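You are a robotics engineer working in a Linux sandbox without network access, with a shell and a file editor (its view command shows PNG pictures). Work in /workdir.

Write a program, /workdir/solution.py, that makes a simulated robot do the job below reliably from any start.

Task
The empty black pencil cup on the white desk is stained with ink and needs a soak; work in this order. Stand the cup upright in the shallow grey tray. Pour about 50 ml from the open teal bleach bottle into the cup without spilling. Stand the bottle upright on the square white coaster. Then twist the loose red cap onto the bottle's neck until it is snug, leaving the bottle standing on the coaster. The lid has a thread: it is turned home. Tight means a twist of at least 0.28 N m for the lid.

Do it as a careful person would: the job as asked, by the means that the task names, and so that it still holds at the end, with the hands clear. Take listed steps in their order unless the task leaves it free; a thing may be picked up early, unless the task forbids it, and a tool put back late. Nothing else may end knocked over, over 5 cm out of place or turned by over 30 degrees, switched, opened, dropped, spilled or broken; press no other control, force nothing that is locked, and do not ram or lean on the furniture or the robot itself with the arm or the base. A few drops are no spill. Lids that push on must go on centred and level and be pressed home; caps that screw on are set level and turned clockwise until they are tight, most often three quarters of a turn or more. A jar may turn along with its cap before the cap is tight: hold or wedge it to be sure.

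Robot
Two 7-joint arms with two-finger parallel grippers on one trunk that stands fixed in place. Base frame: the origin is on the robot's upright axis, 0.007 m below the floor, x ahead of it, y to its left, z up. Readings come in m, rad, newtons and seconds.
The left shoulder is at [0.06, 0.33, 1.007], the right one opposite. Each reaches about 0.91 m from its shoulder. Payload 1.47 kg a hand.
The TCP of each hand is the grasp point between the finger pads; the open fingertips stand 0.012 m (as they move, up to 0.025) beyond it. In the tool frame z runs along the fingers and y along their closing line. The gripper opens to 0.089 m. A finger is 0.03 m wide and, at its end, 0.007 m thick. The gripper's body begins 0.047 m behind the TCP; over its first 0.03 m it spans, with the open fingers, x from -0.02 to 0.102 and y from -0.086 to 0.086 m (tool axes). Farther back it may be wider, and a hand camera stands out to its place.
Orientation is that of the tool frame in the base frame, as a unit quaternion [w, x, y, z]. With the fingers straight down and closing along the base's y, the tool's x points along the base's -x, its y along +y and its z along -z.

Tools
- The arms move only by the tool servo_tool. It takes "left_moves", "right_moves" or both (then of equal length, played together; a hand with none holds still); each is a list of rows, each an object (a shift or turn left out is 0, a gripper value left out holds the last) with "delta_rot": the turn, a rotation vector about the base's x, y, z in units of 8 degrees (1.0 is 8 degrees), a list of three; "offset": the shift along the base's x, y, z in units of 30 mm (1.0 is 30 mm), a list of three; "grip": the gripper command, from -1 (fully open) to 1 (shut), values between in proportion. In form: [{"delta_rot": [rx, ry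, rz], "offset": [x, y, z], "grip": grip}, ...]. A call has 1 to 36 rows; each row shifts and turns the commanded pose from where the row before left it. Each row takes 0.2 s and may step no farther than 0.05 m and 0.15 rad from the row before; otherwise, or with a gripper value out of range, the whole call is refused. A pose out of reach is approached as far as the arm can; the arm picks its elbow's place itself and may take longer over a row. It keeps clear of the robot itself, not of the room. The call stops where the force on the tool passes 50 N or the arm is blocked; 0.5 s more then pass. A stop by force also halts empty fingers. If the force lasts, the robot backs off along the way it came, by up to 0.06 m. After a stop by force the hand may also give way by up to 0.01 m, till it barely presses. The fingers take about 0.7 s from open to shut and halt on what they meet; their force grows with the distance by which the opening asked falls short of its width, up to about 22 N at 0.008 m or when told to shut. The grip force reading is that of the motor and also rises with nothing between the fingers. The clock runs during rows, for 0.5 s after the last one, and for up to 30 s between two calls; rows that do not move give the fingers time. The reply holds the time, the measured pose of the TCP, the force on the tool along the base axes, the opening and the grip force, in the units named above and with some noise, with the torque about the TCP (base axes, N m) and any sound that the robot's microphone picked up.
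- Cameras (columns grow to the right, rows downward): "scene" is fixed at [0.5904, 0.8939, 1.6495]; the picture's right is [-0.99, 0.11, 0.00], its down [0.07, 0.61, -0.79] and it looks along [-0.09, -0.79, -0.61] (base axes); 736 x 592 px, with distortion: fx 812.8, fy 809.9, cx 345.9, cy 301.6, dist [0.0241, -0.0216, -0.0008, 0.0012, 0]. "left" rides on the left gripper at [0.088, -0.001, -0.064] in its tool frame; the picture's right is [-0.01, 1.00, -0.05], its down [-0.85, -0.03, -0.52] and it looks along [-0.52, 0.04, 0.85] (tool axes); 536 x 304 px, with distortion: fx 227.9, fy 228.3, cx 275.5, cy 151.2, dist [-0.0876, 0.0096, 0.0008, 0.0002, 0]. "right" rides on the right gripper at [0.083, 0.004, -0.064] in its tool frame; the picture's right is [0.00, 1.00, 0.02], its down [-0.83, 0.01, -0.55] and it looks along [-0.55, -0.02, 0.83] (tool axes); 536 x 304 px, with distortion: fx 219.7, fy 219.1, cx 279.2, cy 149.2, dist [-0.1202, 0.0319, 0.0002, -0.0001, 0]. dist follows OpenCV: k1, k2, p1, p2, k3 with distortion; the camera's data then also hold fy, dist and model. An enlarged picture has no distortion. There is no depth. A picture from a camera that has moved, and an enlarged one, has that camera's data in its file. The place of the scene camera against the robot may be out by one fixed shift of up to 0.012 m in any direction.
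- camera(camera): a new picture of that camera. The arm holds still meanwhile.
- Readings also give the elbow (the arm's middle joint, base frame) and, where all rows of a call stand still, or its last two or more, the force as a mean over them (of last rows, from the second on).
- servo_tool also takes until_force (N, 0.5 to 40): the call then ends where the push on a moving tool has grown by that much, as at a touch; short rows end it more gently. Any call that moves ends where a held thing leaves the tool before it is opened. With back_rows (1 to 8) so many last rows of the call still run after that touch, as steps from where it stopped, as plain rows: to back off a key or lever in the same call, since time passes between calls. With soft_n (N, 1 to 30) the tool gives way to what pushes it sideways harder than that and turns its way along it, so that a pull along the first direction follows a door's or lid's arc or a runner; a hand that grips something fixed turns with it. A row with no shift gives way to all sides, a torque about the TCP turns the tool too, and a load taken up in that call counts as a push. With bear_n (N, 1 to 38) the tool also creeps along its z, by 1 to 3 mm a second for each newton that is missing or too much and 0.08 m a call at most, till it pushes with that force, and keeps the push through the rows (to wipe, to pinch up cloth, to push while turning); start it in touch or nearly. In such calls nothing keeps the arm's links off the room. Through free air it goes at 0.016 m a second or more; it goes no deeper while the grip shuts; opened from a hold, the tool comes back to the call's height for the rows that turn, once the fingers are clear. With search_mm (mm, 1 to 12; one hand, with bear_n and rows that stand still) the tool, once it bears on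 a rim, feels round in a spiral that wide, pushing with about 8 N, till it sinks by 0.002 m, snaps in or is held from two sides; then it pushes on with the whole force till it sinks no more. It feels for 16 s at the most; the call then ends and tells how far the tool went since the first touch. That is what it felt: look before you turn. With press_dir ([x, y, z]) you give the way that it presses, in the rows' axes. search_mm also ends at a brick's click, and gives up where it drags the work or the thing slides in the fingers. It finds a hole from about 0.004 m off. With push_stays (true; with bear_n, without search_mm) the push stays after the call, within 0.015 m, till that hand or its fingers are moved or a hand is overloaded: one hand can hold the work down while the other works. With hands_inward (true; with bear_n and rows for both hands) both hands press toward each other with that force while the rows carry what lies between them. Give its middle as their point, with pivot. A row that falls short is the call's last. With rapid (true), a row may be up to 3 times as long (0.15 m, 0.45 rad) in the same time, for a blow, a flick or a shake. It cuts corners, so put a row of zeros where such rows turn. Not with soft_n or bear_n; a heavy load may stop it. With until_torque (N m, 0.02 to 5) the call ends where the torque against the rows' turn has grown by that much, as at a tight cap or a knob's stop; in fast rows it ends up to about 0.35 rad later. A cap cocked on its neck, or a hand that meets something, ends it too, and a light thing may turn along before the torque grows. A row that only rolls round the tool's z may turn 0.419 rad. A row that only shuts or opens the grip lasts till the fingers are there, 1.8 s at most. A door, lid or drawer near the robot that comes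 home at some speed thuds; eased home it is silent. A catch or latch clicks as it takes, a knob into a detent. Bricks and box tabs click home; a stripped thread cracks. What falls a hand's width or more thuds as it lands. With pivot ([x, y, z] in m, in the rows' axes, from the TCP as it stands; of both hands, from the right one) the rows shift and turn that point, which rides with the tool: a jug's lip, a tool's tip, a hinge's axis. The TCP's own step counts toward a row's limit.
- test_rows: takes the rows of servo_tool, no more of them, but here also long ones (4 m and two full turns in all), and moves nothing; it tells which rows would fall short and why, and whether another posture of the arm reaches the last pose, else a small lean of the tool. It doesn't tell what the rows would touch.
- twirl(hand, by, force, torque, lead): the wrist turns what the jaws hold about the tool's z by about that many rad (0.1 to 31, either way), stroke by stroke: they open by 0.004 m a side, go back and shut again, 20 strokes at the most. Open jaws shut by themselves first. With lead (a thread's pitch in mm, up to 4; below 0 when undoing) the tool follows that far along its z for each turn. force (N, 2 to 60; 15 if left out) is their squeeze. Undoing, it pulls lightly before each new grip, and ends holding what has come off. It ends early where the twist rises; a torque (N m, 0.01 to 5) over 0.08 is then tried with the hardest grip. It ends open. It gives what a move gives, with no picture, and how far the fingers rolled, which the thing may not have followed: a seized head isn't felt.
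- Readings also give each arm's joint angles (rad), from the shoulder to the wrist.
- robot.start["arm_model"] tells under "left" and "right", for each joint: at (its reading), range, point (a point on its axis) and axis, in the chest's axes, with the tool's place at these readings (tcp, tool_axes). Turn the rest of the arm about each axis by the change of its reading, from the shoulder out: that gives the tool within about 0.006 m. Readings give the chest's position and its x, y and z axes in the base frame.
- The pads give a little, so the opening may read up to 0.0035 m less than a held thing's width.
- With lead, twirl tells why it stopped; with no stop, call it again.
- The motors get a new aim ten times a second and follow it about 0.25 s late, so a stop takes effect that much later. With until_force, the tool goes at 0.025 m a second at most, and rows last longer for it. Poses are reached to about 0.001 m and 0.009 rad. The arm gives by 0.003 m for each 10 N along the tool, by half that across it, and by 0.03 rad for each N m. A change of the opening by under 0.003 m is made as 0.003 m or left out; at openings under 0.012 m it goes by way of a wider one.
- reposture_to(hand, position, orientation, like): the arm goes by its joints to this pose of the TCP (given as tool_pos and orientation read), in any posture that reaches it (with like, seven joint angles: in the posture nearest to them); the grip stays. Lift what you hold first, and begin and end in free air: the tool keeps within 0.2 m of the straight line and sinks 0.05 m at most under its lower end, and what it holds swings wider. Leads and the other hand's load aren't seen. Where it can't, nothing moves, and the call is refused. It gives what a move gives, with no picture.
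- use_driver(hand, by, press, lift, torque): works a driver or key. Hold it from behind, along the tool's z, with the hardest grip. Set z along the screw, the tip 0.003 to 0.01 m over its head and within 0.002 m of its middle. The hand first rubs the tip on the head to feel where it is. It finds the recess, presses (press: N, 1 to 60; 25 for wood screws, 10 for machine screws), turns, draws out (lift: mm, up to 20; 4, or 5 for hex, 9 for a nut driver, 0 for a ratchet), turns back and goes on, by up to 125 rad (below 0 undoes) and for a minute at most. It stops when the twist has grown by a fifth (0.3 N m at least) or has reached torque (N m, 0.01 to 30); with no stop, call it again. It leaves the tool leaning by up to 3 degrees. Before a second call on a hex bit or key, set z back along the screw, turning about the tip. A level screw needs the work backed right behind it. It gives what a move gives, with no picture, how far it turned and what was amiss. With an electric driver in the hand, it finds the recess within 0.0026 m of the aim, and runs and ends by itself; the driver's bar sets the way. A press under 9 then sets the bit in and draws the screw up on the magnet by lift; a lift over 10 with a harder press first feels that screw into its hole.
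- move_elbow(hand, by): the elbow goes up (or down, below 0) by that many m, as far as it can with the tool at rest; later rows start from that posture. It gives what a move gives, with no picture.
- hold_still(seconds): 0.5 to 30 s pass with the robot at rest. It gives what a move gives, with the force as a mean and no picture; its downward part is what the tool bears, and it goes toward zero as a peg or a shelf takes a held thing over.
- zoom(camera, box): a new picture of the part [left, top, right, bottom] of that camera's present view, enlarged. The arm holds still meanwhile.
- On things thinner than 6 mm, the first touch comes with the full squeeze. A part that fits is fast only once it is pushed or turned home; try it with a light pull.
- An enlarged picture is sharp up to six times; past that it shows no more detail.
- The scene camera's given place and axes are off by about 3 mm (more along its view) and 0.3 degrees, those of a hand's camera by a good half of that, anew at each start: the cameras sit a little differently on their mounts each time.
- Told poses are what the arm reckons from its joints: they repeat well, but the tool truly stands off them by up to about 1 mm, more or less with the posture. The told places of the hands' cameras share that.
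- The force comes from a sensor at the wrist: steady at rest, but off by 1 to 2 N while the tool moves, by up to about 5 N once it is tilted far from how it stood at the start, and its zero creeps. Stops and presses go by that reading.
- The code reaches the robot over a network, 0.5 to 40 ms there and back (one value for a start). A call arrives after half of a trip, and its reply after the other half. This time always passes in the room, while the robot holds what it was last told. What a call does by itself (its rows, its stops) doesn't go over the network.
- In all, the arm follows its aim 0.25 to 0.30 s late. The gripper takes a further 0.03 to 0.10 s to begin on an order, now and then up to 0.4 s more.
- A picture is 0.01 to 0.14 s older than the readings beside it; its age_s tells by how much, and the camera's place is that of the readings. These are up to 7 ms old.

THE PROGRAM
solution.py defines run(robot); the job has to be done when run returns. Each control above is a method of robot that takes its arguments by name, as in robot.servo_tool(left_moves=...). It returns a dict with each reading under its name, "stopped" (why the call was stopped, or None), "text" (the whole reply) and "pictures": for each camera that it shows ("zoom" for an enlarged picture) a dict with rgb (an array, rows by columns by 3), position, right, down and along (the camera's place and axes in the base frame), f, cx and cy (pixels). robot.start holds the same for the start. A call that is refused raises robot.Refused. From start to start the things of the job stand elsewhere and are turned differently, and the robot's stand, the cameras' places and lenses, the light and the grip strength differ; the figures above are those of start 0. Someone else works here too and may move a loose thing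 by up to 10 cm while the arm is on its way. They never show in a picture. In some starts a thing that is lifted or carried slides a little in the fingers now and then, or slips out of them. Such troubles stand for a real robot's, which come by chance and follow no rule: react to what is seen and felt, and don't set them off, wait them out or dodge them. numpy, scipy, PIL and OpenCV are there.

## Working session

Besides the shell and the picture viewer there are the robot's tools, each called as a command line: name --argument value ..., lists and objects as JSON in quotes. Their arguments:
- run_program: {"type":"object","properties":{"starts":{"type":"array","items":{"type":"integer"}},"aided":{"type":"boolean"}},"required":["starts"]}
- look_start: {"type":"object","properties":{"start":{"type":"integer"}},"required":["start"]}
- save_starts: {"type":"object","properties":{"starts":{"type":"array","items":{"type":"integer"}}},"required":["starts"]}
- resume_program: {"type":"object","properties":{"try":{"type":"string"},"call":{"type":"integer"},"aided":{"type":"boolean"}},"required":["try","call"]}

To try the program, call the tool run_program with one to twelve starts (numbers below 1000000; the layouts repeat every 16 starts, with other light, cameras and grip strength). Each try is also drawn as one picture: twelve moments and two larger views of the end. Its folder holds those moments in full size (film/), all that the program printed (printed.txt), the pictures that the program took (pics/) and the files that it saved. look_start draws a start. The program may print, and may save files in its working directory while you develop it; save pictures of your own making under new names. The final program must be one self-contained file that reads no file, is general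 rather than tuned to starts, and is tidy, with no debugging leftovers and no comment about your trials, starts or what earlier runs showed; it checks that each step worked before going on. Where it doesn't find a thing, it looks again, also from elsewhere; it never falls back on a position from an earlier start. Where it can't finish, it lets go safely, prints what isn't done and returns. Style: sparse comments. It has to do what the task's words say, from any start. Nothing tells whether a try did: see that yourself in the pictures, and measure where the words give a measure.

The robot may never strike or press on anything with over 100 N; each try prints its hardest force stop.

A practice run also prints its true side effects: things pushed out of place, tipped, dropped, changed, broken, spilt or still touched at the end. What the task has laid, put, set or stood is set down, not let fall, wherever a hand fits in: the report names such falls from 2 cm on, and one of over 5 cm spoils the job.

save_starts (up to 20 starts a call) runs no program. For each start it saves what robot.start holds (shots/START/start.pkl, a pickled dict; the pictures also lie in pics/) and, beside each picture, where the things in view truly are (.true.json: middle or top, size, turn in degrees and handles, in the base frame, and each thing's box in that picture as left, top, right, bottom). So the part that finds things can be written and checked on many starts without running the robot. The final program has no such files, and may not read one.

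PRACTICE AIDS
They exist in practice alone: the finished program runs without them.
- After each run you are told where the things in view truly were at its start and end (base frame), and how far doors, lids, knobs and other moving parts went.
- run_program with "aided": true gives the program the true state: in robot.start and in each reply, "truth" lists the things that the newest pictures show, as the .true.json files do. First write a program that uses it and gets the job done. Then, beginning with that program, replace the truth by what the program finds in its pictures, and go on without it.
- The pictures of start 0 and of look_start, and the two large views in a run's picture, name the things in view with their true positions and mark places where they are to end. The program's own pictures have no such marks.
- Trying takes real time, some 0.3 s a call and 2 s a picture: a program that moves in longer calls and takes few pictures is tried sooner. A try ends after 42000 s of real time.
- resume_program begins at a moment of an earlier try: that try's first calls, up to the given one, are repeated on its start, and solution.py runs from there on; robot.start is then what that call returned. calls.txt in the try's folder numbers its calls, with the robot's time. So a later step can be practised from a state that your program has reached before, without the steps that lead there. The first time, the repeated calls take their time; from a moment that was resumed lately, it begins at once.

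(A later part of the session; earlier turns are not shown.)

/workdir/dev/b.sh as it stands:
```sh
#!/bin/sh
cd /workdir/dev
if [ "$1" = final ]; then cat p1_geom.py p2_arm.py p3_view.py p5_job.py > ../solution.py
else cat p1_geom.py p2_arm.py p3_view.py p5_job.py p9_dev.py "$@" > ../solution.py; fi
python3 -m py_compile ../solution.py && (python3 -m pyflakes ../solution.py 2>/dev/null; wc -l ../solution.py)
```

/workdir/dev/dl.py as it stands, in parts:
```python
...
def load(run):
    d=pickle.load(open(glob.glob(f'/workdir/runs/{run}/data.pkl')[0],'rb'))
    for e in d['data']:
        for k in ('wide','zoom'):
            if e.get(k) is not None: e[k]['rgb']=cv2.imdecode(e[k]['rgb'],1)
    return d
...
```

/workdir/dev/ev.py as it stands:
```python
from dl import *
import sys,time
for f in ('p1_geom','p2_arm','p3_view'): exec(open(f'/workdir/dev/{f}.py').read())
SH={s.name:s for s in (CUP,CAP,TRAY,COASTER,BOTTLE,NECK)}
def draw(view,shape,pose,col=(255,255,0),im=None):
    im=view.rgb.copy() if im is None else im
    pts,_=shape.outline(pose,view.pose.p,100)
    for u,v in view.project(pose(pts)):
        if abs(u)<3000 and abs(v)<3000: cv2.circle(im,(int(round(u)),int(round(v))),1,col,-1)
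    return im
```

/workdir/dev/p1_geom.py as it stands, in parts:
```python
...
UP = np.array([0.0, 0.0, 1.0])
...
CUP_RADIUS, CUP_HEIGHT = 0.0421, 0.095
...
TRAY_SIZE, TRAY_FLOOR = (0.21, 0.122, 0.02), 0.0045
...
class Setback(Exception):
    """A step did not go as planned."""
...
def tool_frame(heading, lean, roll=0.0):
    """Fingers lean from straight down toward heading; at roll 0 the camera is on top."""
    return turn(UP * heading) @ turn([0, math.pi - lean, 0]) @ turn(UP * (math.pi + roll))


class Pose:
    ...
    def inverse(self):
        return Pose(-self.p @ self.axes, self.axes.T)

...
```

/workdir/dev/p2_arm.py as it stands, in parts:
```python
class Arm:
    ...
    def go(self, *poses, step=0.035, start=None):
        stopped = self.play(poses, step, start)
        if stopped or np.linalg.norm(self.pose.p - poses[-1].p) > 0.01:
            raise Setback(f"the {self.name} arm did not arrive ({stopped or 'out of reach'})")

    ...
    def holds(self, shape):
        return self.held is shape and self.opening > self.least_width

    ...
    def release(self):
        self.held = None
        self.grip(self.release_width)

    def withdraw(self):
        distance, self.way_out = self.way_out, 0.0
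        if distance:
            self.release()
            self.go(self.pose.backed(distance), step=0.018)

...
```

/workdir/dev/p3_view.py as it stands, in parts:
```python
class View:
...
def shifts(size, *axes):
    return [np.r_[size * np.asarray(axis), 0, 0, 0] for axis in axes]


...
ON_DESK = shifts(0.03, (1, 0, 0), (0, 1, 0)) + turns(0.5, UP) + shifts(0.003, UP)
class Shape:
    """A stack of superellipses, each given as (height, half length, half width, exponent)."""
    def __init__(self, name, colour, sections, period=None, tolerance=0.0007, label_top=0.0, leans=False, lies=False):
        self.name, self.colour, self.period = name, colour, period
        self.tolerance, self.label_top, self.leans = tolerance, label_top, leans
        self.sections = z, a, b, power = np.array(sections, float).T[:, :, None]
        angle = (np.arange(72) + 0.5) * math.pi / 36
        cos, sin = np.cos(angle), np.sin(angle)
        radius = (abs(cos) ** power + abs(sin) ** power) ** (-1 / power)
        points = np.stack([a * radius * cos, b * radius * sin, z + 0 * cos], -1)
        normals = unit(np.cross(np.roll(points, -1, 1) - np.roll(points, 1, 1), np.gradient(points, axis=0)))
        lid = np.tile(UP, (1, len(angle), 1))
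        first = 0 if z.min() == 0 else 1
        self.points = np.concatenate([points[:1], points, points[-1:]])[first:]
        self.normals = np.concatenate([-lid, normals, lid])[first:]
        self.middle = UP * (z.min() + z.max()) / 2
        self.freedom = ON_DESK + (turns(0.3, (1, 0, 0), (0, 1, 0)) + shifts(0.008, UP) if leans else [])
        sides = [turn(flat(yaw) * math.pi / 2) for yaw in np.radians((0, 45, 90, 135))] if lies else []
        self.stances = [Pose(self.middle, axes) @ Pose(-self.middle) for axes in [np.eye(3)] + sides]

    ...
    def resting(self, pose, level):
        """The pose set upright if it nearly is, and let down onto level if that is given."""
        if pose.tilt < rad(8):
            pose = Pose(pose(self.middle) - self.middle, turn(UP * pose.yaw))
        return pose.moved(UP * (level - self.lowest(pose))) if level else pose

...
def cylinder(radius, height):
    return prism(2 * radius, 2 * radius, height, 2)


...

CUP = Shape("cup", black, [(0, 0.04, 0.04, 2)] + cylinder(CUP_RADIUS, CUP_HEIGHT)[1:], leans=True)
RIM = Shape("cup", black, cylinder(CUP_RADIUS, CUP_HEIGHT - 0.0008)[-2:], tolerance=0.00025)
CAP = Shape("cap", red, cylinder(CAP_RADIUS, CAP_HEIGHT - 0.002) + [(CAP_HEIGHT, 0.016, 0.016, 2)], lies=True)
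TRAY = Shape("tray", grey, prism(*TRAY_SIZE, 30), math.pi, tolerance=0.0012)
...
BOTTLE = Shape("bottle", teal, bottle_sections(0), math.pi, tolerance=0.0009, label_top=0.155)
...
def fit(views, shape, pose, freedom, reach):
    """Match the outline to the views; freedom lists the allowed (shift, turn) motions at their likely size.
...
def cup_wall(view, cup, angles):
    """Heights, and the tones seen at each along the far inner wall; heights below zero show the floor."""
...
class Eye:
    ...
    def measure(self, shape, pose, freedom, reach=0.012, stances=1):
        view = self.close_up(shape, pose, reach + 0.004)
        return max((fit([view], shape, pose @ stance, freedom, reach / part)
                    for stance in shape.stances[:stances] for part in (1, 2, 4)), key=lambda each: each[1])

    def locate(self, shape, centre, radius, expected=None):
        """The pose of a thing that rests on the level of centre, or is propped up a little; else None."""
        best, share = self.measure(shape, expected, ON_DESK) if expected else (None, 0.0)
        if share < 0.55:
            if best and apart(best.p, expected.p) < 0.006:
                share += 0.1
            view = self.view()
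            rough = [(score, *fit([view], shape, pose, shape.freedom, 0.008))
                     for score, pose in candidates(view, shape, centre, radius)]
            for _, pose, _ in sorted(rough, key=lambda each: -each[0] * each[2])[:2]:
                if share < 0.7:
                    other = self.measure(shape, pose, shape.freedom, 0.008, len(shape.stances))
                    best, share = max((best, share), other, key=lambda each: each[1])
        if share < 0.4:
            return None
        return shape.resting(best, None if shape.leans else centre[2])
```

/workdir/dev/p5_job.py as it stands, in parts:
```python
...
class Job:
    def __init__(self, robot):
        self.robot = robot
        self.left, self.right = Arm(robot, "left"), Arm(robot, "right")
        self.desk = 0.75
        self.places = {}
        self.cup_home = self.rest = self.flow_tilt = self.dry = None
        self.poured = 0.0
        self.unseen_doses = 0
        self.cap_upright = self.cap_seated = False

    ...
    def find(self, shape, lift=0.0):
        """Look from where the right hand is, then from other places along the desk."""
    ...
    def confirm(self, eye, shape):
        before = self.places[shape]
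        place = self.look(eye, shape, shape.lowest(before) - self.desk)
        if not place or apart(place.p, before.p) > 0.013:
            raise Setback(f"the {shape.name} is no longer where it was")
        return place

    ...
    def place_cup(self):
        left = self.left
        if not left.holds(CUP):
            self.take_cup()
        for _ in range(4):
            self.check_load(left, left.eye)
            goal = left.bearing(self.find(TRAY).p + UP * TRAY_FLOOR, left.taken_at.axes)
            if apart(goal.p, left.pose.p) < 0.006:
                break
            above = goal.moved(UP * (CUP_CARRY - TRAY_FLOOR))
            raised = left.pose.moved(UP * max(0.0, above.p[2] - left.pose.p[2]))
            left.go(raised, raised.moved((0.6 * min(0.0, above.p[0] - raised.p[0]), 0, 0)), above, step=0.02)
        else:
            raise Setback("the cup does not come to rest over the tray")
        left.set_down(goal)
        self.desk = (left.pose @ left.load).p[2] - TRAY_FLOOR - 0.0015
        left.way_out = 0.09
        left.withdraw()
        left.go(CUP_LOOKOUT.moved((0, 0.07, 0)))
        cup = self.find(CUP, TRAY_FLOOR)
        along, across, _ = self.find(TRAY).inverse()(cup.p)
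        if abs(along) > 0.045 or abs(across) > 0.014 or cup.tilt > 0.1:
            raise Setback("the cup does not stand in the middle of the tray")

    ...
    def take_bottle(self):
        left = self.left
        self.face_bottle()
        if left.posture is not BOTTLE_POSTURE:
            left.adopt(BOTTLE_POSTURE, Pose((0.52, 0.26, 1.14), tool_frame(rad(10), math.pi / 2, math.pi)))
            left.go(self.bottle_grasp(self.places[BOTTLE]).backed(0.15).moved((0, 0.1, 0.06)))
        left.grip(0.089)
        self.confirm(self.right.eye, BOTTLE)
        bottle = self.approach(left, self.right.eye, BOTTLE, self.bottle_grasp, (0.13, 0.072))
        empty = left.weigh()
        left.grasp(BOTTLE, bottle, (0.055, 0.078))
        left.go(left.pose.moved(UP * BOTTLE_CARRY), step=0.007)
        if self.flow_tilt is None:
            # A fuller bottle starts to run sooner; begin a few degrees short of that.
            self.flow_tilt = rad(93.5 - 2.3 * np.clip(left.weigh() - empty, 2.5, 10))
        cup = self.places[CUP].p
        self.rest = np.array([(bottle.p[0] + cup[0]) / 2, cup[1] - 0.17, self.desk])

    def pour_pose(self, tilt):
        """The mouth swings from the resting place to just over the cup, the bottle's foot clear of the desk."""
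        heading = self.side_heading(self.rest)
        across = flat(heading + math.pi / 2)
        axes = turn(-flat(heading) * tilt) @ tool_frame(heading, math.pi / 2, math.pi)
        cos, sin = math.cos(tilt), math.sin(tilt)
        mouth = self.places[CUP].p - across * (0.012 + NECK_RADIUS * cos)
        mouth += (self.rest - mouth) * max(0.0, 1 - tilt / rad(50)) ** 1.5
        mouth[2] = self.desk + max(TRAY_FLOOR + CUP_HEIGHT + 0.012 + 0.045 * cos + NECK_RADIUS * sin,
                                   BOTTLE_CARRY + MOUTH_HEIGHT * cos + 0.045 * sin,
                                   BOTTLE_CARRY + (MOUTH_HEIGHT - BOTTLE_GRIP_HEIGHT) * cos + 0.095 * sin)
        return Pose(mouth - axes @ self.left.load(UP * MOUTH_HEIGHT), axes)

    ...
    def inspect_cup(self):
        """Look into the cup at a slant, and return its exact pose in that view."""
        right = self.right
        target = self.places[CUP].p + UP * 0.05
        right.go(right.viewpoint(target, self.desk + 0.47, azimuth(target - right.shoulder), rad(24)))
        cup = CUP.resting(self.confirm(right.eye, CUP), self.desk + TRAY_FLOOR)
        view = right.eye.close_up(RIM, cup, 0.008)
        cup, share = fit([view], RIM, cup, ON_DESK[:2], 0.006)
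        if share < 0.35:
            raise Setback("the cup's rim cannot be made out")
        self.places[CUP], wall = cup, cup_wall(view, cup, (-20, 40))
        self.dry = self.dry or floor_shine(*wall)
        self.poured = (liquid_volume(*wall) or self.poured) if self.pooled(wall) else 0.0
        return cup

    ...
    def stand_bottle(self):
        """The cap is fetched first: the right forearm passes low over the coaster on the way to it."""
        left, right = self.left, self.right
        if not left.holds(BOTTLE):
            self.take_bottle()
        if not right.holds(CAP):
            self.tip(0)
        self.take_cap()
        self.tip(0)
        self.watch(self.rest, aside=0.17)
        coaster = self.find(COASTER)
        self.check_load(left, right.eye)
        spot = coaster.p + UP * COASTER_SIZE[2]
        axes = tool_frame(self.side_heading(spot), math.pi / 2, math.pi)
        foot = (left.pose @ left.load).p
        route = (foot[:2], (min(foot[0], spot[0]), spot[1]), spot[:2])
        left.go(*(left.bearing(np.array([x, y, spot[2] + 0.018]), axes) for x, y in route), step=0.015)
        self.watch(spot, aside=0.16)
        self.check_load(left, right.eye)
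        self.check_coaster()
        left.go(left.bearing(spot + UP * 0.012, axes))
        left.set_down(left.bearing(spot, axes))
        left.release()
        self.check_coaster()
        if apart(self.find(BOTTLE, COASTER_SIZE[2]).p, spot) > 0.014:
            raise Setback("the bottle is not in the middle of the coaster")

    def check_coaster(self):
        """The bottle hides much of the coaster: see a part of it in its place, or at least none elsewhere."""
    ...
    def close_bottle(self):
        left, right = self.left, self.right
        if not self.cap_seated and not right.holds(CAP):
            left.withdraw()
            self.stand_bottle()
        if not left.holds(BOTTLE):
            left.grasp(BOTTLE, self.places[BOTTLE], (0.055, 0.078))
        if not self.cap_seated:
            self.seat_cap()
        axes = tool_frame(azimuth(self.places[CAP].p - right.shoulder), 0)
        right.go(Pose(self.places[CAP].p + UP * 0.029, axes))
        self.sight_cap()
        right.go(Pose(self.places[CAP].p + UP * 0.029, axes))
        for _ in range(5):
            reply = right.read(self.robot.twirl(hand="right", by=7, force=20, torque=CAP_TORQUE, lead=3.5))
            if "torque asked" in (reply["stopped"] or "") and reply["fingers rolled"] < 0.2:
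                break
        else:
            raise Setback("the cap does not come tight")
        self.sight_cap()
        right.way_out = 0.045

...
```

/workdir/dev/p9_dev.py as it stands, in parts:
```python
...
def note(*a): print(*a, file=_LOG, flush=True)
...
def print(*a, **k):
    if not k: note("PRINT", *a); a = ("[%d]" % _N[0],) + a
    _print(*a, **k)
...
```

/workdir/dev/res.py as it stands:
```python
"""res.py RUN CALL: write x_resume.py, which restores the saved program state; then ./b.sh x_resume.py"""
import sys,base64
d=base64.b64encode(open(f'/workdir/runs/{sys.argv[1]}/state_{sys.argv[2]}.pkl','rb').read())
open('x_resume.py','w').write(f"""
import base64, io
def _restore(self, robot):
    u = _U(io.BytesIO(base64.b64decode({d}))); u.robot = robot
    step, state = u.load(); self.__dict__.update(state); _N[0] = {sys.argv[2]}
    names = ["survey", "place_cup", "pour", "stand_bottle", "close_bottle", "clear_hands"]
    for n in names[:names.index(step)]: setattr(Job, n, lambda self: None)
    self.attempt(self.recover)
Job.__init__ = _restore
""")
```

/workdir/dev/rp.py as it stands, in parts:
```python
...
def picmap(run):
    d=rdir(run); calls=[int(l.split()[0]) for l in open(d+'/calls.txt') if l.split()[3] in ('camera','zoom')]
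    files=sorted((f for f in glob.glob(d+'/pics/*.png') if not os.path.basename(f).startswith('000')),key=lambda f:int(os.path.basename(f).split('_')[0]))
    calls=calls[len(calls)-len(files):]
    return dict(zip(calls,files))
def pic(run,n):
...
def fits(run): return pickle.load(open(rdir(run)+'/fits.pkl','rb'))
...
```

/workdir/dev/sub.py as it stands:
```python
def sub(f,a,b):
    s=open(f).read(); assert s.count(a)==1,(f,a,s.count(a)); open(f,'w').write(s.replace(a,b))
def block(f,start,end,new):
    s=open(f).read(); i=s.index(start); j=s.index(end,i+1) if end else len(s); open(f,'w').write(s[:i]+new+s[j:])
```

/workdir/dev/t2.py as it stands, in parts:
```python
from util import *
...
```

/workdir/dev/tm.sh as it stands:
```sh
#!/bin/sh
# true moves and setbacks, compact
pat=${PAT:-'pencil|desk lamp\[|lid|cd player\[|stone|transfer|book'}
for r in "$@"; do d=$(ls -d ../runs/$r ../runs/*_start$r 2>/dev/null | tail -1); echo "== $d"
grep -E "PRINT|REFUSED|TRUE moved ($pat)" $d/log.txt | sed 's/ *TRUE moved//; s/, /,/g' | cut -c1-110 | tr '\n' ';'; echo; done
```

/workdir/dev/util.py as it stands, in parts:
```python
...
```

```bash
cd /workdir/dev; ./tm.sh 033_start27 | cut -c1-900; sed -n '/^14[4-9] /,/^156 /p' ../runs/033_start27/log.txt | cut -c1-150 | head -24;  ls ../runs/031_start25/state*; grep -n 'STAGE rim' -A12 ../runs/031_start25/log.txt | cut -c1-140
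```

```text
== ../runs/033_start27
 lid [0.794,-0.138,0.786] -34.0 179; lid [0.805,-0.112,0.759] -42.0 180;PRINT Setback: the left arm did not arrive (stopped in row 1 (right hand): the held thing left the tool; the c; lid [0.759,-0.138,0.889] -42.0 180; lid [0.553,-0.2,1.128] -64.0 179; lid [0.604,-0.163,0.788] -62.0 134; lid [0.604,-0.164,0.775] -62.0 134; lid [0.611,-0.163,0.766] -57.0 180; lid [0.611,-0.163,0.907] -57.0 180; lid [0.549,-0.2,1.134] -71.0 158; lid [0.604,-0.165,0.791] -70.0 112; lid [0.604,-0.166,0.774] -70.0 112; lid [0.595,-0.175,0.77] -73.0 90; lid [0.594,-0.174,0.911] -73.0 90; lid [0.547,-0.2,1.137] -79.0 69; lid [0.602,-0.165,0.788] -66.0 22; lid [0.603,-0.165,0.772] -66.0 23; lid [0.586,-0.163,0.766] -84.0 0; lid [0.537,-0.18,0.898] -83.0 3; lid [0.551,-0.199,1.134] -95.0 8; lid [0.551,-0.325,1.134] -102.0 8; lid [0.545,-0.181,1.065] -85.0 8; lid [0.603,-0.168,1.049] -85.0 2; lid [0.602,-0.168,1.
144  zoom right stand_bottle>take_cap>pick_cap
145 161.9   right=1 [0.7507, -0.1288, 1.1396] open 0.0513 F [-0.4, -0.13, 0.03]   stand_bottle>take_cap>pick_cap
146 164.2   right=8 [0.7855, -0.1604, 0.8889] open 0.0513 F [0.0, -0.4, -0.4]   stand_bottle>take_cap>pick_cap>approach
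147  zoom right stand_bottle>take_cap>pick_cap>approach>confirm>look
    fit#23 cap share 0.87 [ 0.863  -0.0961  0.7459] yaw -1 tilt 0.0 d [-0.9 -1.5  0.7] 
148 166.2   right=3 [0.8314, -0.1234, 0.8157] open 0.0517 F [-0.2, -0.1, 0.1]   stand_bottle>take_cap>pick_cap>approach
149  zoom right stand_bottle>take_cap>pick_cap>approach>confirm>look
    fit#26 cap share 1.00 [ 0.8625 -0.096   0.7473] yaw -3 tilt 0.0 d [-0.6  0.   2.1] 
150 167.8   right=1 [0.8311, -0.1226, 0.8092] open 0.0513 F [-0.1, 0.0, -0.1]   stand_bottle>take_cap>pick_cap>approach
151 171.2   right=14 until_force=5 [0.8507, -0.105, 0.7785] open 0.0517 F [-0.1, 0.0, 0.1]   stand_bottle>take_cap>pick_cap>approach
152  zoom right stand_bottle>take_cap>pick_cap>approach>confirm>look
    fit#29 cap share 1.00 [ 0.8624 -0.0962  0.7477] yaw -4 tilt 0.0 d [-0.1 -0.1  2.5] 
153 172.9   right=1 [0.8506, -0.1056, 0.7785] open 0.0356 F [-0.16, -0.12, 0.04]   stand_bottle>take_cap>pick_cap
154 175.6   right=10 [0.7838, -0.1604, 0.8889] open 0.0284 F [0.0, -0.2, 0.0]   stand_bottle>take_cap>pick_cap
      extra {'heard': 'thud'}
      TRUE moved lid [0.794, -0.138, 0.786] -34.0 179
155 176.1   left=5 [0.599, -0.0214, 0.905] open 0.0675 F [0.2, -0.1, -3.4] STOP stopped in row 1 (right hand): the held thing left the tool; the comma
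      TRUE moved lid [0.805, -0.112, 0.759] -42.0 180
PRINT Setback: the left arm did not arrive (stopped in row 1 (right hand): the held thing left the tool; the commanded pose is now the measured one).
156 177.1  hold_still seconds=0.5 [0.599, -0.0214, 0.905] open 0.0675 F [0.11, -0.08, -3.29]   recover
../runs/031_start25/state_0.pkl
../runs/031_start25/state_103.pkl
../runs/031_start25/state_107.pkl
../runs/031_start25/state_118.pkl
../runs/031_start25/state_122.pkl
../runs/031_start25/state_133.pkl
../runs/031_start25/state_137.pkl
../runs/031_start25/state_67.pkl
../runs/031_start25/state_71.pkl
../runs/031_start25/state_8.pkl
../runs/031_start25/state_86.pkl
../runs/031_start25/state_90.pkl
82:PRINT STAGE rim 0.085
83-48 60.5   left=6 [0.6782, 0.2718, 0.8802] open 0.0076 F [1.0, -0.1, -1.8]   place_cup
84-      TRUE moved pencil cup [0.683, 0.234, 0.824] -99.0 2
85-49 61.5   left=1 [0.6783, 0.272, 0.8803] open 0.03 F [0.9, 0.22, -0.73]   place_cup
86-      TRUE moved pencil cup [0.681, 0.235, 0.817] -98.0 3
87-50 62.4   left=1 [0.6783, 0.2719, 0.8803] open 0.0221 F [0.89, 0.25, -0.43]   place_cup
88-51 64.4   left=7 [0.5705, 0.2621, 0.9336] open 0.0221 F [1.5, 0.6, 0.0]   place_cup
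89-52 65.1   right=1 [0.5512, -0.1063, 1.1532] open 0.0888 F [-0.1, -0.7, 0.0]   place_cup>place_cup>take_cup>watch
90-53  zoom right place_cup>place_cup>take_cup>find>look
91-    fit#64 tray share 0.86 [0.605  0.2025 0.7473] yaw 112 tilt 0.0 d [-0.3 -0.1 -3.7] ERR [-2.   5.5 -2.7] yaw -0 tilt 0.0/0
92-54 67.4   left=7 [0.4997, 0.2601, 1.1502] open 0.0221 F [0.9, 0.0, -0.7]   place_cup>place_cup>take_cup
93-55  zoom left place_cup>place_cup>take_cup>look
94-    fit#67 cup share 0.05 [0.739  0.1533 0.7508] yaw 2 tilt 0.0 d [-16.    9.5  -0.2] ERR [ 58.  -81.7 -18.7] yaw -0 tilt 0.0/3
```

```bash
cd /workdir/dev; python3 res.py 031_start25 71; sed -i 's/_N\[0\] = 71/_N[0] = 51/' x_resume.py
cat > x_seatdrop.py <<'E'

def pour(self): pass
Job.pour = pour
_done = set(); _seat = Job.seat_cap
def seat_cap(self):
    if not _done:
        _done.add(1); r = self.right; note("PRINT STAGE drop at seat")
        r.go(Pose(self.places[BOTTLE].p + (.07, -.17, .3), r.taken_at.axes), Pose(self.places[BOTTLE].p + (.07, -.17, .1), tool_frame(.2, 1.2)))
        r.release(); raise Setback("staged drop")
    _seat(self)
Job.seat_cap = seat_cap
E
./b.sh x_resume.py x_seatdrop.py
```

```text
1195 ../solution.py
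```

resume_program --try "031_start25" --call 51 --aided true

```text
start 25: the program ran to its end; ended at 410 s after 346 calls; force stops 0; side effects: bleach bottle/cap on the floor; picture: runs/034_start25/film.png
truly, at the start (base frame, m): pencil cup middle [0.808, 0.151, 0.798], turned -100.0 degrees; stone tray middle [0.607, 0.197, 0.76], turned -68.0 degrees; bleach bottle middle [0.602, -0.099, 0.882], turned 119.0 degrees; transfer coaster middle [0.564, -0.2, 0.754], turned 167.0 degrees
truly, at the end (base frame, m): pencil cup middle [0.607, 0.203, 0.802], turned -104.0 degrees; stone tray middle [0.607, 0.197, 0.76], turned -68.0 degrees; bleach bottle middle [0.607, 0.03, 0.882], turned -172.0 degrees; transfer coaster middle [0.564, -0.2, 0.754], turned 167.0 degrees; cd player skip button middle [0.736, 0.029, 0.854], slid to -0.0 (shut 0.0, open 0.003); cd player play button middle [0.737, 0.055, 0.854], slid to -0.0 (shut 0.0, open 0.003); cd player stop button middle [0.73, -0.055, 0.854], slid to -0.0 (shut 0.0, open 0.003); cd player middle [0.802, -0.009, 0.807], turned -94.0 degrees; cd player lid middle [0.816, -0.01, 0.88], turned to -0.0 degrees (shut 0.0, open 85.0); desk lamp power switch middle [0.722, 0.267, 0.784], turned to 0.2 degrees (shut 0.0, open 50.0); desk drawer middle [0.686, 0.176, 0.638], slid to 0.0 (shut 0.0, open 0.3); desk lamp middle [0.774, 0.218, 0.91], turned -94.0 degrees; book middle [0.72, -0.413, 0.784], turned -134.0 degrees; book middle [0.706, -0.412, 0.768], turned -144.0 degrees; book middle [0.659, -0.36, 0.754], turned -136.0 degrees; alarm clock hour button middle [0.741, -0.595, 0.809], slid to -0.0 (shut 0.0, open 0.003)
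truly, parts that move: cd player stop button slides from 0 (shut) to 3 (open) mm: -0 at the start, -0 to -0 on the way, -0 at the end; cd player skip button slides from 0 (shut) to 3 (open) mm: -0 at the start, -0 to -0 on the way, -0 at the end; cd player play button slides from 0 (shut) to 3 (open) mm: -0 at the start, -0 to -0 on the way, -0 at the end; cd player lid turns from 0 (shut) to 85 (open) degrees: -0 at the start, -0 to -0 on the way, -0 at the end; desk lamp power switch turns from 0 (shut) to 50 (open) degrees: -0 at the start, -0 to 0.2 on the way, 0.2 at the end; desk drawer slides from 0 (shut) to 300 (open) mm: 0 at the start, 0 to 0 on the way, 0 at the end; soap dispenser pump slides from 0 (shut) to 13 (open) mm: -0 at the start, -0 to -0 on the way, -0 at the end; shampoo pump bottle pump slides from 0 (shut) to 13 (open) mm: -0 at the start, -0 to -0 on the way, -0 at the end
[60] Setback: the cup is no longer where it was.
[69] Setback: the cup is no longer where it was.
[81] Setback: the cup is no longer where it was.
[93] Setback: the cup is no longer where it was.
[196] Setback: staged drop.
[243] Setback: two views of the cap disagree.
[296] Setback: two views of the cap disagree.
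[343] Setback: two views of the cap disagree.
[390] Setback: two views of the cap disagree.
[396] Not done: twist the cap tight; leave the bottle standing on the coaster.
```

```bash
cd /workdir/dev; PAT='pencil|lid|bleach' ./tm.sh 034_start25 | cut -c1-1500; sed -n '/^57 /,/^106 /p' ../runs/034_start25/log.txt | grep -E 'fit.*cup|PRINT|zoom left' | cut -c1-150 | head -40;  sed -n '/^22[0-9] /,/^244 /p' ../runs/034_start25/log.txt | grep -E 'share (0.[4-9]|1)|right=' | cut -c1-130 | head -30
```

```text
== ../runs/034_start25
PRINT Setback: the cup is no longer where it was.;PRINT Setback: the cup is no longer where it was.;PRINT Setback: the cup is no longer where it was.;PRINT Setback: the cup is no longer where it was.; pencil cup [0.688,0.232,0.847] -102.0 2; pencil cup [0.606,0.204,0.827] -102.0 1; pencil cup [0.606,0.202,0.803] -101.0 1;REFUSED reposture_to it found no way there; nothing moved; bleach bottle [0.604,-0.096,0.907] 166.0 0; bleach bottle [0.606,0.032,0.907] 176.0 0; lid [0.712,-0.203,0.893] -117.0 0; lid [0.562,-0.144,1.133] -127.0 1; bleach bottle [0.565,-0.201,0.909] 158.0 1; lid [0.522,-0.356,1.134] -138.0 0; bleach bottle [0.564,-0.203,0.904] 159.0 1; bleach bottle [0.565,-0.203,0.889] 158.0 1;PRINT STAGE drop at seat; lid [0.655,-0.365,0.85] -115.0 47; lid [0.494,-0.246,0.765] 165.0 96;PRINT Setback: staged drop.; bleach bottle [0.567,-0.201,0.913] 158.0 0; bleach bottle [0.585,0.03,0.913] 175.0 0;PRINT Setback: two views of the cap disagree.; bleach bottle [0.592,0.029,0.882] 176.0 0; bleach bottle [0.592,0.029,0.906] 176.0 0; bleach bottle [0.601,0.03,0.907] -179.0 0;PRINT Setback: two views of the cap disagree.; bleach bottle [0.6,0.032,0.882] 179.0 0; bleach bottle [0.6,0.032,0.906] 179.0 0; bleach bottle [0.604,0.031,0.907] 176.0 0;PRINT Setback: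 two views of the cap disagree.; bleach bottle [0.602,0.031,0.888] 178.0 16; bleach bottle [0.607,0.03,0.882] -172.0 0; bleach bottle [0.607,0.03,0.907] -172.0 0;PRINT Setback: two views of the cap disagree.; bleach bottle [0.
57  zoom left place_cup>take_cup>look
    fit#3 cup share 0.70 [0.6986 0.2325 0.7541] yaw -4 tilt 0.0 d [17.4 -3.7  3.1] ERR [ 17.6  -2.5 -15.4] yaw -0 tilt 0.0/3
    fit#4 cup share 0.57 [0.6939 0.2328 0.7519] yaw -1 tilt 0.0 d [12.7 -3.4  0.9] ERR [ 12.9  -2.2 -17.6] yaw -0 tilt 0.0/3
    fit#5 cup share 0.60 [0.693  0.2328 0.7514] yaw -1 tilt 0.0 d [11.8 -3.4  0.5] ERR [ 12.   -2.2 -18.1] yaw 0 tilt 0.0/3
60  zoom left place_cup>take_cup>approach>confirm>look
    fit#6 cup share 0.55 [0.6831 0.2327 0.7544] yaw -4 tilt 0.0 d [-15.5   0.2   0.3] ERR [  2.1  -2.3 -15.1] yaw -0 tilt 0.0/3
    fit#8 cup share 0.32 [0.6926 0.235  0.7539] yaw -4 tilt 0.0 d [-6.1  2.6 -0.2] ERR [ 11.6   0.  -15.6] yaw 0 tilt 0.0/3
PRINT Setback: the cup is no longer where it was.
66  zoom left place_cup>take_cup>look
    fit#12 cup share 0.72 [0.6987 0.2325 0.7538] yaw -7 tilt 0.0 d [15.6 -0.2  2.8] ERR [ 17.7  -2.5 -15.7] yaw 0 tilt 0.0/3
    fit#13 cup share 0.64 [0.6973 0.2327 0.7531] yaw -6 tilt 0.0 d [14.2  0.   2.2] ERR [ 16.3  -2.3 -16.4] yaw -0 tilt 0.0/3
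    fit#14 cup share 0.60 [0.6949 0.2329 0.7522] yaw -5 tilt 0.0 d [11.8  0.2  1.3] ERR [ 13.9  -2.1 -17.3] yaw 0 tilt 0.0/3
69  zoom left place_cup>take_cup>approach>confirm>look
    fit#15 cup share 0.55 [0.6831 0.2335 0.7536] yaw -7 tilt 0.0 d [-15.5   1.   -0.2] ERR [  2.1  -1.5 -15.9] yaw 0 tilt 0.0/3
PRINT Setback: the cup is no longer where it was.
75  zoom left place_cup>take_cup>look
    fit#21 cup share 0.69 [0.6987 0.2322 0.7535] yaw -10 tilt 0.0 d [15.5 -1.2  2.5] ERR [ 17.7  -2.8 -16. ] yaw -0 tilt 0.0/3
    fit#23 cup share 0.58 [0.6939 0.2326 0.7519] yaw -8 tilt 0.0 d [10.8 -0.8  0.9] ERR [ 12.9  -2.4 -17.6] yaw 0 tilt 0.0/3
78  zoom left place_cup>take_cup>approach>confirm>look
    fit#24 cup share 0.54 [0.683  0.2343 0.7537] yaw -10 tilt 0.0 d [-15.7   2.1   0.1] ERR [  2.   -0.7 -15.8] yaw 0 tilt 0.0/3
    fit#26 cup share 0.43 [0.6932 0.2321 0.7538] yaw -10 tilt 0.0 d [-5.5 -0.1  0.3] ERR [ 12.2  -2.9 -15.7] yaw 0 tilt 0.0/3
    fit#27 cup share 0.62 [0.6889 0.2323 0.7602] yaw -0 tilt 4.8 d [-3.6  1.2  6.5] ERR [ 4.  -1.6 -9.5] yaw -0 tilt 4.8/3
    fit#28 cup share 0.48 [0.858  0.2732 0.7509] yaw 0 tilt 1.8 d [ 0.4  2.  -2.7] ERR [178.   39.2 -18.7] yaw -0 tilt 1.8/3
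    fit#29 cup share 0.62 [0.6887 0.2323 0.7605] yaw 0 tilt 4.7 d [16.2  1.2  6.8] ERR [ 3.9 -1.6 -9.2] yaw -0 tilt 4.7/3
    fit#30 cup share 0.28 [0.7734 0.2141 0.7529] yaw 0 tilt 1.4 d [ 0.9  7.1 -0.6] ERR [ 93.6 -20.7 -16.6] yaw 0 tilt 1.4/3
80  zoom left place_cup>take_cup>approach>confirm>look
    fit#31 cup share 0.67 [0.6876 0.2329 0.7635] yaw -0 tilt 4.1 d [-0.7  0.4  3.3] ERR [ 3.3 -1.2 -6.2] yaw -0 tilt 4.1/3
81  zoom left place_cup>take_cup>approach>confirm>look
    fit#34 cup share 0.67 [0.6876 0.2329 0.7632] yaw 0 tilt 4.1 d [-0.5  0.5  2.7] ERR [ 3.4 -1.1 -6.5] yaw -0 tilt 4.1/3
PRINT Setback: the cup is no longer where it was.
87  zoom left place_cup>take_cup>look
    fit#40 cup share 0.70 [0.6974 0.2329 0.7538] yaw -3 tilt 0.0 d [13.  -1.   2.8] ERR [ 16.4  -2.1 -15.7] yaw 0 tilt 0.0/3
    fit#42 cup share 0.57 [0.6923 0.2331 0.7514] yaw -0 tilt 0.0 d [ 7.9 -0.8  0.4] ERR [ 11.3  -1.9 -18.1] yaw 0 tilt 0.0/3
90  zoom left place_cup>take_cup>approach>confirm>look
    fit#43 cup share 0.53 [0.6826 0.2338 0.7543] yaw -3 tilt 0.0 d [-14.8   0.9   0.5] ERR [  1.6  -1.2 -15.2] yaw -0 tilt 0.0/3
    fit#46 cup share 0.66 [0.6884 0.2322 0.759 ] yaw -0 tilt 4.3 d [-7.4  0.4  5.1] ERR [  4.   -1.7 -10.6] yaw 0 tilt 4.3/3
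    fit#47 cup share 0.50 [0.8576 0.2738 0.7547] yaw 0 tilt 4.0 d [13.1  2.6  0.8] ERR [179.5  40.4 -14.9] yaw -0 tilt 4.0/3
    fit#48 cup share 0.66 [0.6885 0.2322 0.7582] yaw 0 tilt 4.5 d [17.5  0.4  4.2] ERR [  4.   -1.8 -11.5] yaw 0 tilt 4.5/3
    fit#49 cup share 0.28 [0.7679 0.2158 0.7517] yaw -0 tilt 0.6 d [-9.5  8.5 -2.1] ERR [ 86.9 -18.7 -17.8] yaw 0 tilt 0.6/3
92  zoom left place_cup>take_cup>approach>confirm>look
220 243.6   right=1 [0.6294, -0.1541, 1.1514] open 0.0517 F [0.5, -0.5, -0.2]   close_bottle>stand_bottle>take_cap>pick_cap>triang
    fit#246 cap share 0.44 [ 0.7061 -0.4993  0.7506] yaw -0 tilt 0.0 d [ 6.1 -0.2  0.1] 
224 246.4   right=7 [0.6279, -0.3757, 1.1524] open 0.0517 F [0.4, -0.7, 0.0]   close_bottle>stand_bottle>take_cap>pick_cap>triangu
    fit#280 cap share 0.48 [ 0.8271 -0.7943  0.7505] yaw -0 tilt 0.0 d [-2.9  1.4  0. ] 
    fit#281 cap share 0.58 [ 0.8026 -0.7994  0.7507] yaw -0 tilt 0.0 d [2.6 1.3 0.2] 
    fit#311 cap share 0.42 [ 0.8144 -0.8006  0.7645] yaw -39 tilt 90.0 d [-3.8  4.5 -0. ] 
228 251.2   right=16 [0.5667, -0.9033, 1.1389] open 0.0517 F [0.7, -1.1, 0.0]   close_bottle>stand_bottle>take_cap>pick_cap>triang
230 252.9   right=5 [0.6564, -0.7721, 1.1417] open 0.0517 F [0.3, -1.6, 0.0]   close_bottle>stand_bottle>take_cap>pick_cap>triangu
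236 258.1   right=18 [0.6298, -0.1528, 1.1538] open 0.0517 F [0.5, -0.8, 0.0]   close_bottle>stand_bottle>take_cap>pick_cap>triang
    fit#351 cap share 0.45 [ 0.7061 -0.4993  0.7506] yaw -0 tilt 0.0 d [1.1 3.5 0.1] 
    fit#354 cap share 0.45 [ 0.7061 -0.4992  0.7506] yaw -0 tilt 0.0 d [ 6.1 -1.4  0.1] 
240 260.9   right=7 [0.6291, -0.3764, 1.1522] open 0.0517 F [0.2, -0.6, -0.3]   close_bottle>stand_bottle>take_cap>pick_cap>triang
    fit#385 cap share 0.47 [ 0.8269 -0.7945  0.7506] yaw -0 tilt 0.0 d [-3.1 -3.1  0.1] 
    fit#386 cap share 0.58 [ 0.8027 -0.7991  0.7507] yaw -0 tilt 0.0 d [2.7 2.3 0.2] 
    fit#416 cap share 0.42 [ 0.8144 -0.8005  0.7646] yaw -39 tilt 90.0 d [-3.7  5.  -0. ] 
```

```bash
cd /workdir/dev; grep -n "bottle_placed" p5_job.py; python3 - <<'E'
from sub import *
f='p5_job.py'
sub(f,"self.cap_upright = self.cap_seated = False","self.bottle_placed = self.cap_upright = self.cap_seated = False")
sub(f,'''        left, right = self.left, self.right
        if not left.holds(BOTTLE):
            self.take_bottle()
        if not right.holds(CAP):
''','''        left, right = self.left, self.right
        if self.bottle_placed:
            self.bottle_placed = False
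            left.withdraw()
        if not left.holds(BOTTLE):
            self.take_bottle()
        if not right.holds(CAP):
''')
sub(f,'''            raise Setback("the bottle is not in the middle of the coaster")
''','''            raise Setback("the bottle is not in the middle of the coaster")
        self.bottle_placed = True
''')
sub(f,'''        if not self.cap_seated and not right.holds(CAP):
            left.withdraw()
            self.stand_bottle()
''','''        if not self.cap_seated and not (self.bottle_placed and right.holds(CAP)):
            self.stand_bottle()
''')
E
cat > /tmp/t.py <<'E'
import sys; sys.path.insert(0,'/workdir/dev')
from rp import *
from multiprocessing import Pool
F={'desk':ON_DESK,'wob':CUP.freedom,'wob20':CUP.freedom+shifts(.02,UP),'z20':ON_DESK+shifts(.02,UP)}
def one(r):
    seen=set(); out=[]
    for f in fits(r):
        t=f['truth']
        if f['shape']!='CUP' or f['n'] in seen or not t or t['n']!=f['n'] or 'take_cup' not in f['where'] or 'zoom' not in picmap(r).get(f['n'],''): continue
        g=Pose(*f['guess']); seen.add(f['n'])
        if np.linalg.norm(g(CUP.middle)-t['centre'])>.03: continue
        V=View(pic(r,f['n'])); kind=('odd ' if t['tilt']>2 else 'std ')+('near' if 'approach' in f['where'] else 'far')
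        for k,fr in F.items():
            p,q=max((fit([V],CUP,g,fr,.012/d) for d in (1,2,4)),key=lambda e:e[1])
            out.append((kind,k,q,*abs(p(CUP.middle)-t['centre'])*1e3,abs(math.degrees(p.tilt)-t['tilt'])))
    return out
R=sum(Pool(2).map(one,['031_start20','031_start22','031_start25','031_start27','030_start9','030_start12','030_start23']),[])
for kind in sorted({r[0] for r in R}):
    for k in F:
        A=np.array([r[2:] for r in R if r[:2]==(kind,k)]); print(kind,k,len(A),'share min %.2f'%A[:,0].min(),'med',np.median(A,0).round(1),'max',A.max(0).round(1)[1:])
E
python3 /tmp/t.py
```

```text
odd far desk 20 share min 0.28 med [ 0.4  9.9  4.5 11.8 17. ] max [16.6 14.8 15.7 25. ]
odd far wob 20 share min 0.17 med [0.7 5.8 3.6 5.5 2.7] max [24.2  5.6 13.8  6. ]
odd far wob20 20 share min 0.10 med [0.7 4.  3.1 5.2 1.7] max [12.8 15.3 11.5 24. ]
odd far z20 20 share min 0.27 med [ 0.4  8.1  4.7  9.6 17. ] max [15.8 12.7 16.7 25. ]
odd near desk 29 share min 0.10 med [0.6 4.1 1.6 4.7 4.8] max [23.  19.5 19.1 37. ]
odd near wob 29 share min 0.20 med [0.7 3.  3.2 2.1 3. ] max [38.  27.2 26.8 21.7]
odd near wob20 29 share min 0.21 med [0.7 2.6 3.2 1.8 3.1] max [37.6 27.4 28.9 22.7]
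odd near z20 29 share min 0.16 med [0.7 4.  2.3 3.8 4.8] max [32.2 21.3 25.1 37. ]
std far desk 13 share min 0.56 med [0.7 2.1 3.7 2.  0.7] max [10.1  6.2  7.6  1.6]
std far wob 13 share min 0.67 med [0.8 1.3 1.7 2.4 1.2] max [3.8 5.5 4.7 2.9]
std far wob20 13 share min 0.67 med [0.8 2.3 1.4 3.3 1. ] max [4.9 5.5 5.5 1.4]
std far z20 13 share min 0.60 med [0.7 2.6 1.2 3.2 0.7] max [4.8 5.  5.6 1.6]
std near desk 33 share min 0.63 med [0.8 1.3 2.2 2.4 0. ] max [3.4 5.4 5.6 0. ]
std near wob 33 share min 0.73 med [0.8 1.  2.1 2.1 2.6] max [3.1 5.5 5.6 4.9]
std near wob20 33 share min 0.73 med [0.8 0.9 2.1 2.1 2.7] max [3.2 5.5 5.7 4.9]
std near z20 33 share min 0.64 med [0.8 1.4 2.2 2.4 0. ] max [3.4 5.4 5.9 0. ]
```

```bash
cd /workdir/dev; python3 - <<'E'
from sub import *
f='p3_view.py'
sub(f,"shifts(0.008, UP) if leans","shifts(0.012, UP) if leans")
sub(f,"self.measure(shape, expected, ON_DESK) if expected","self.measure(shape, expected, shape.freedom) if expected")
E
sed -e "s/'take_cup' not in f\['where'\]/('take_cup' in f['where'] or 'check_load' in f['where'])/" -e "s/('near' if 'approach' in f\['where'\] else 'far')/f['where'][:14]/" -e "s/\['031_start20'.*\]),\[\])/[os.path.basename(d) for d in glob.glob('\/workdir\/runs\/02[69]*')]),[])/" /tmp/t.py > /tmp/t2.py; python3 /tmp/t2.py | grep -v '20 '
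```

```text
std place_cup>find desk 29 share min 0.16 med [0.5 1.3 1.6 0.9 0. ] max [20.2 17.4  4.   0. ]
std place_cup>find wob 29 share min 0.35 med [0.7 0.8 3.6 4.7 4.1] max [19.2 14.6 16.  11.3]
std pour>inspect_c desk 45 share min 0.52 med [0.6 1.5 1.  1.3 0. ] max [4.5 3.4 3.6 0. ]
std pour>inspect_c wob 45 share min 0.63 med [0.7 1.9 1.8 2.7 2.1] max [3.9 4.3 9.1 7.5]
```

```bash
cd /workdir/dev; python3 - <<'E'
from sub import *
f='p3_view.py'
sub(f,'''CUP = Shape("cup", black, [(0, 0.04, 0.04, 2)] + cylinder(CUP_RADIUS, CUP_HEIGHT)[1:], leans=True)
''','''CUP_SECTIONS = [(0, 0.04, 0.04, 2)] + cylinder(CUP_RADIUS, CUP_HEIGHT)[1:]
CUP = Shape("cup", black, CUP_SECTIONS, leans=True)
STOOD_CUP = Shape("cup", black, CUP_SECTIONS)
''')
f='p5_job.py'
sub(f,'''        self.desk = (left.pose @ left.load).p[2] - TRAY_FLOOR - 0.0015
''','''        self.places[STOOD_CUP] = Pose(left.pose(left.load.p))
        self.desk = self.places[STOOD_CUP].p[2] - TRAY_FLOOR - 0.0015
''')
sub(f,'''        cup = self.find(CUP, TRAY_FLOOR)
        along, across, _ = self.find(TRAY).inverse()(cup.p)
        if abs(along) > 0.045 or abs(across) > 0.014 or cup.tilt > 0.1:
''','''        along, across, _ = self.find(TRAY).inverse()(self.find(STOOD_CUP, TRAY_FLOOR).p)
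        if abs(along) > 0.045 or abs(across) > 0.014:
''')
sub(f,"        cup = self.places[CUP].p\n","        cup = self.places[STOOD_CUP].p\n")
sub(f,"mouth = self.places[CUP].p","mouth = self.places[STOOD_CUP].p")
sub(f,"target = self.places[CUP].p","target = self.places[STOOD_CUP].p")
sub(f,"CUP.resting(self.confirm(right.eye, CUP), self.desk + TRAY_FLOOR)","self.confirm(right.eye, STOOD_CUP)")
sub(f,"self.places[CUP], wall = cup, cup_wall(view, cup, (-20, 40))","wall = cup_wall(view, cup, (-20, 40))")
E
grep -n "places\[CUP\]" p5_job.py; ./b.sh
```

```text
1180 ../solution.py
```

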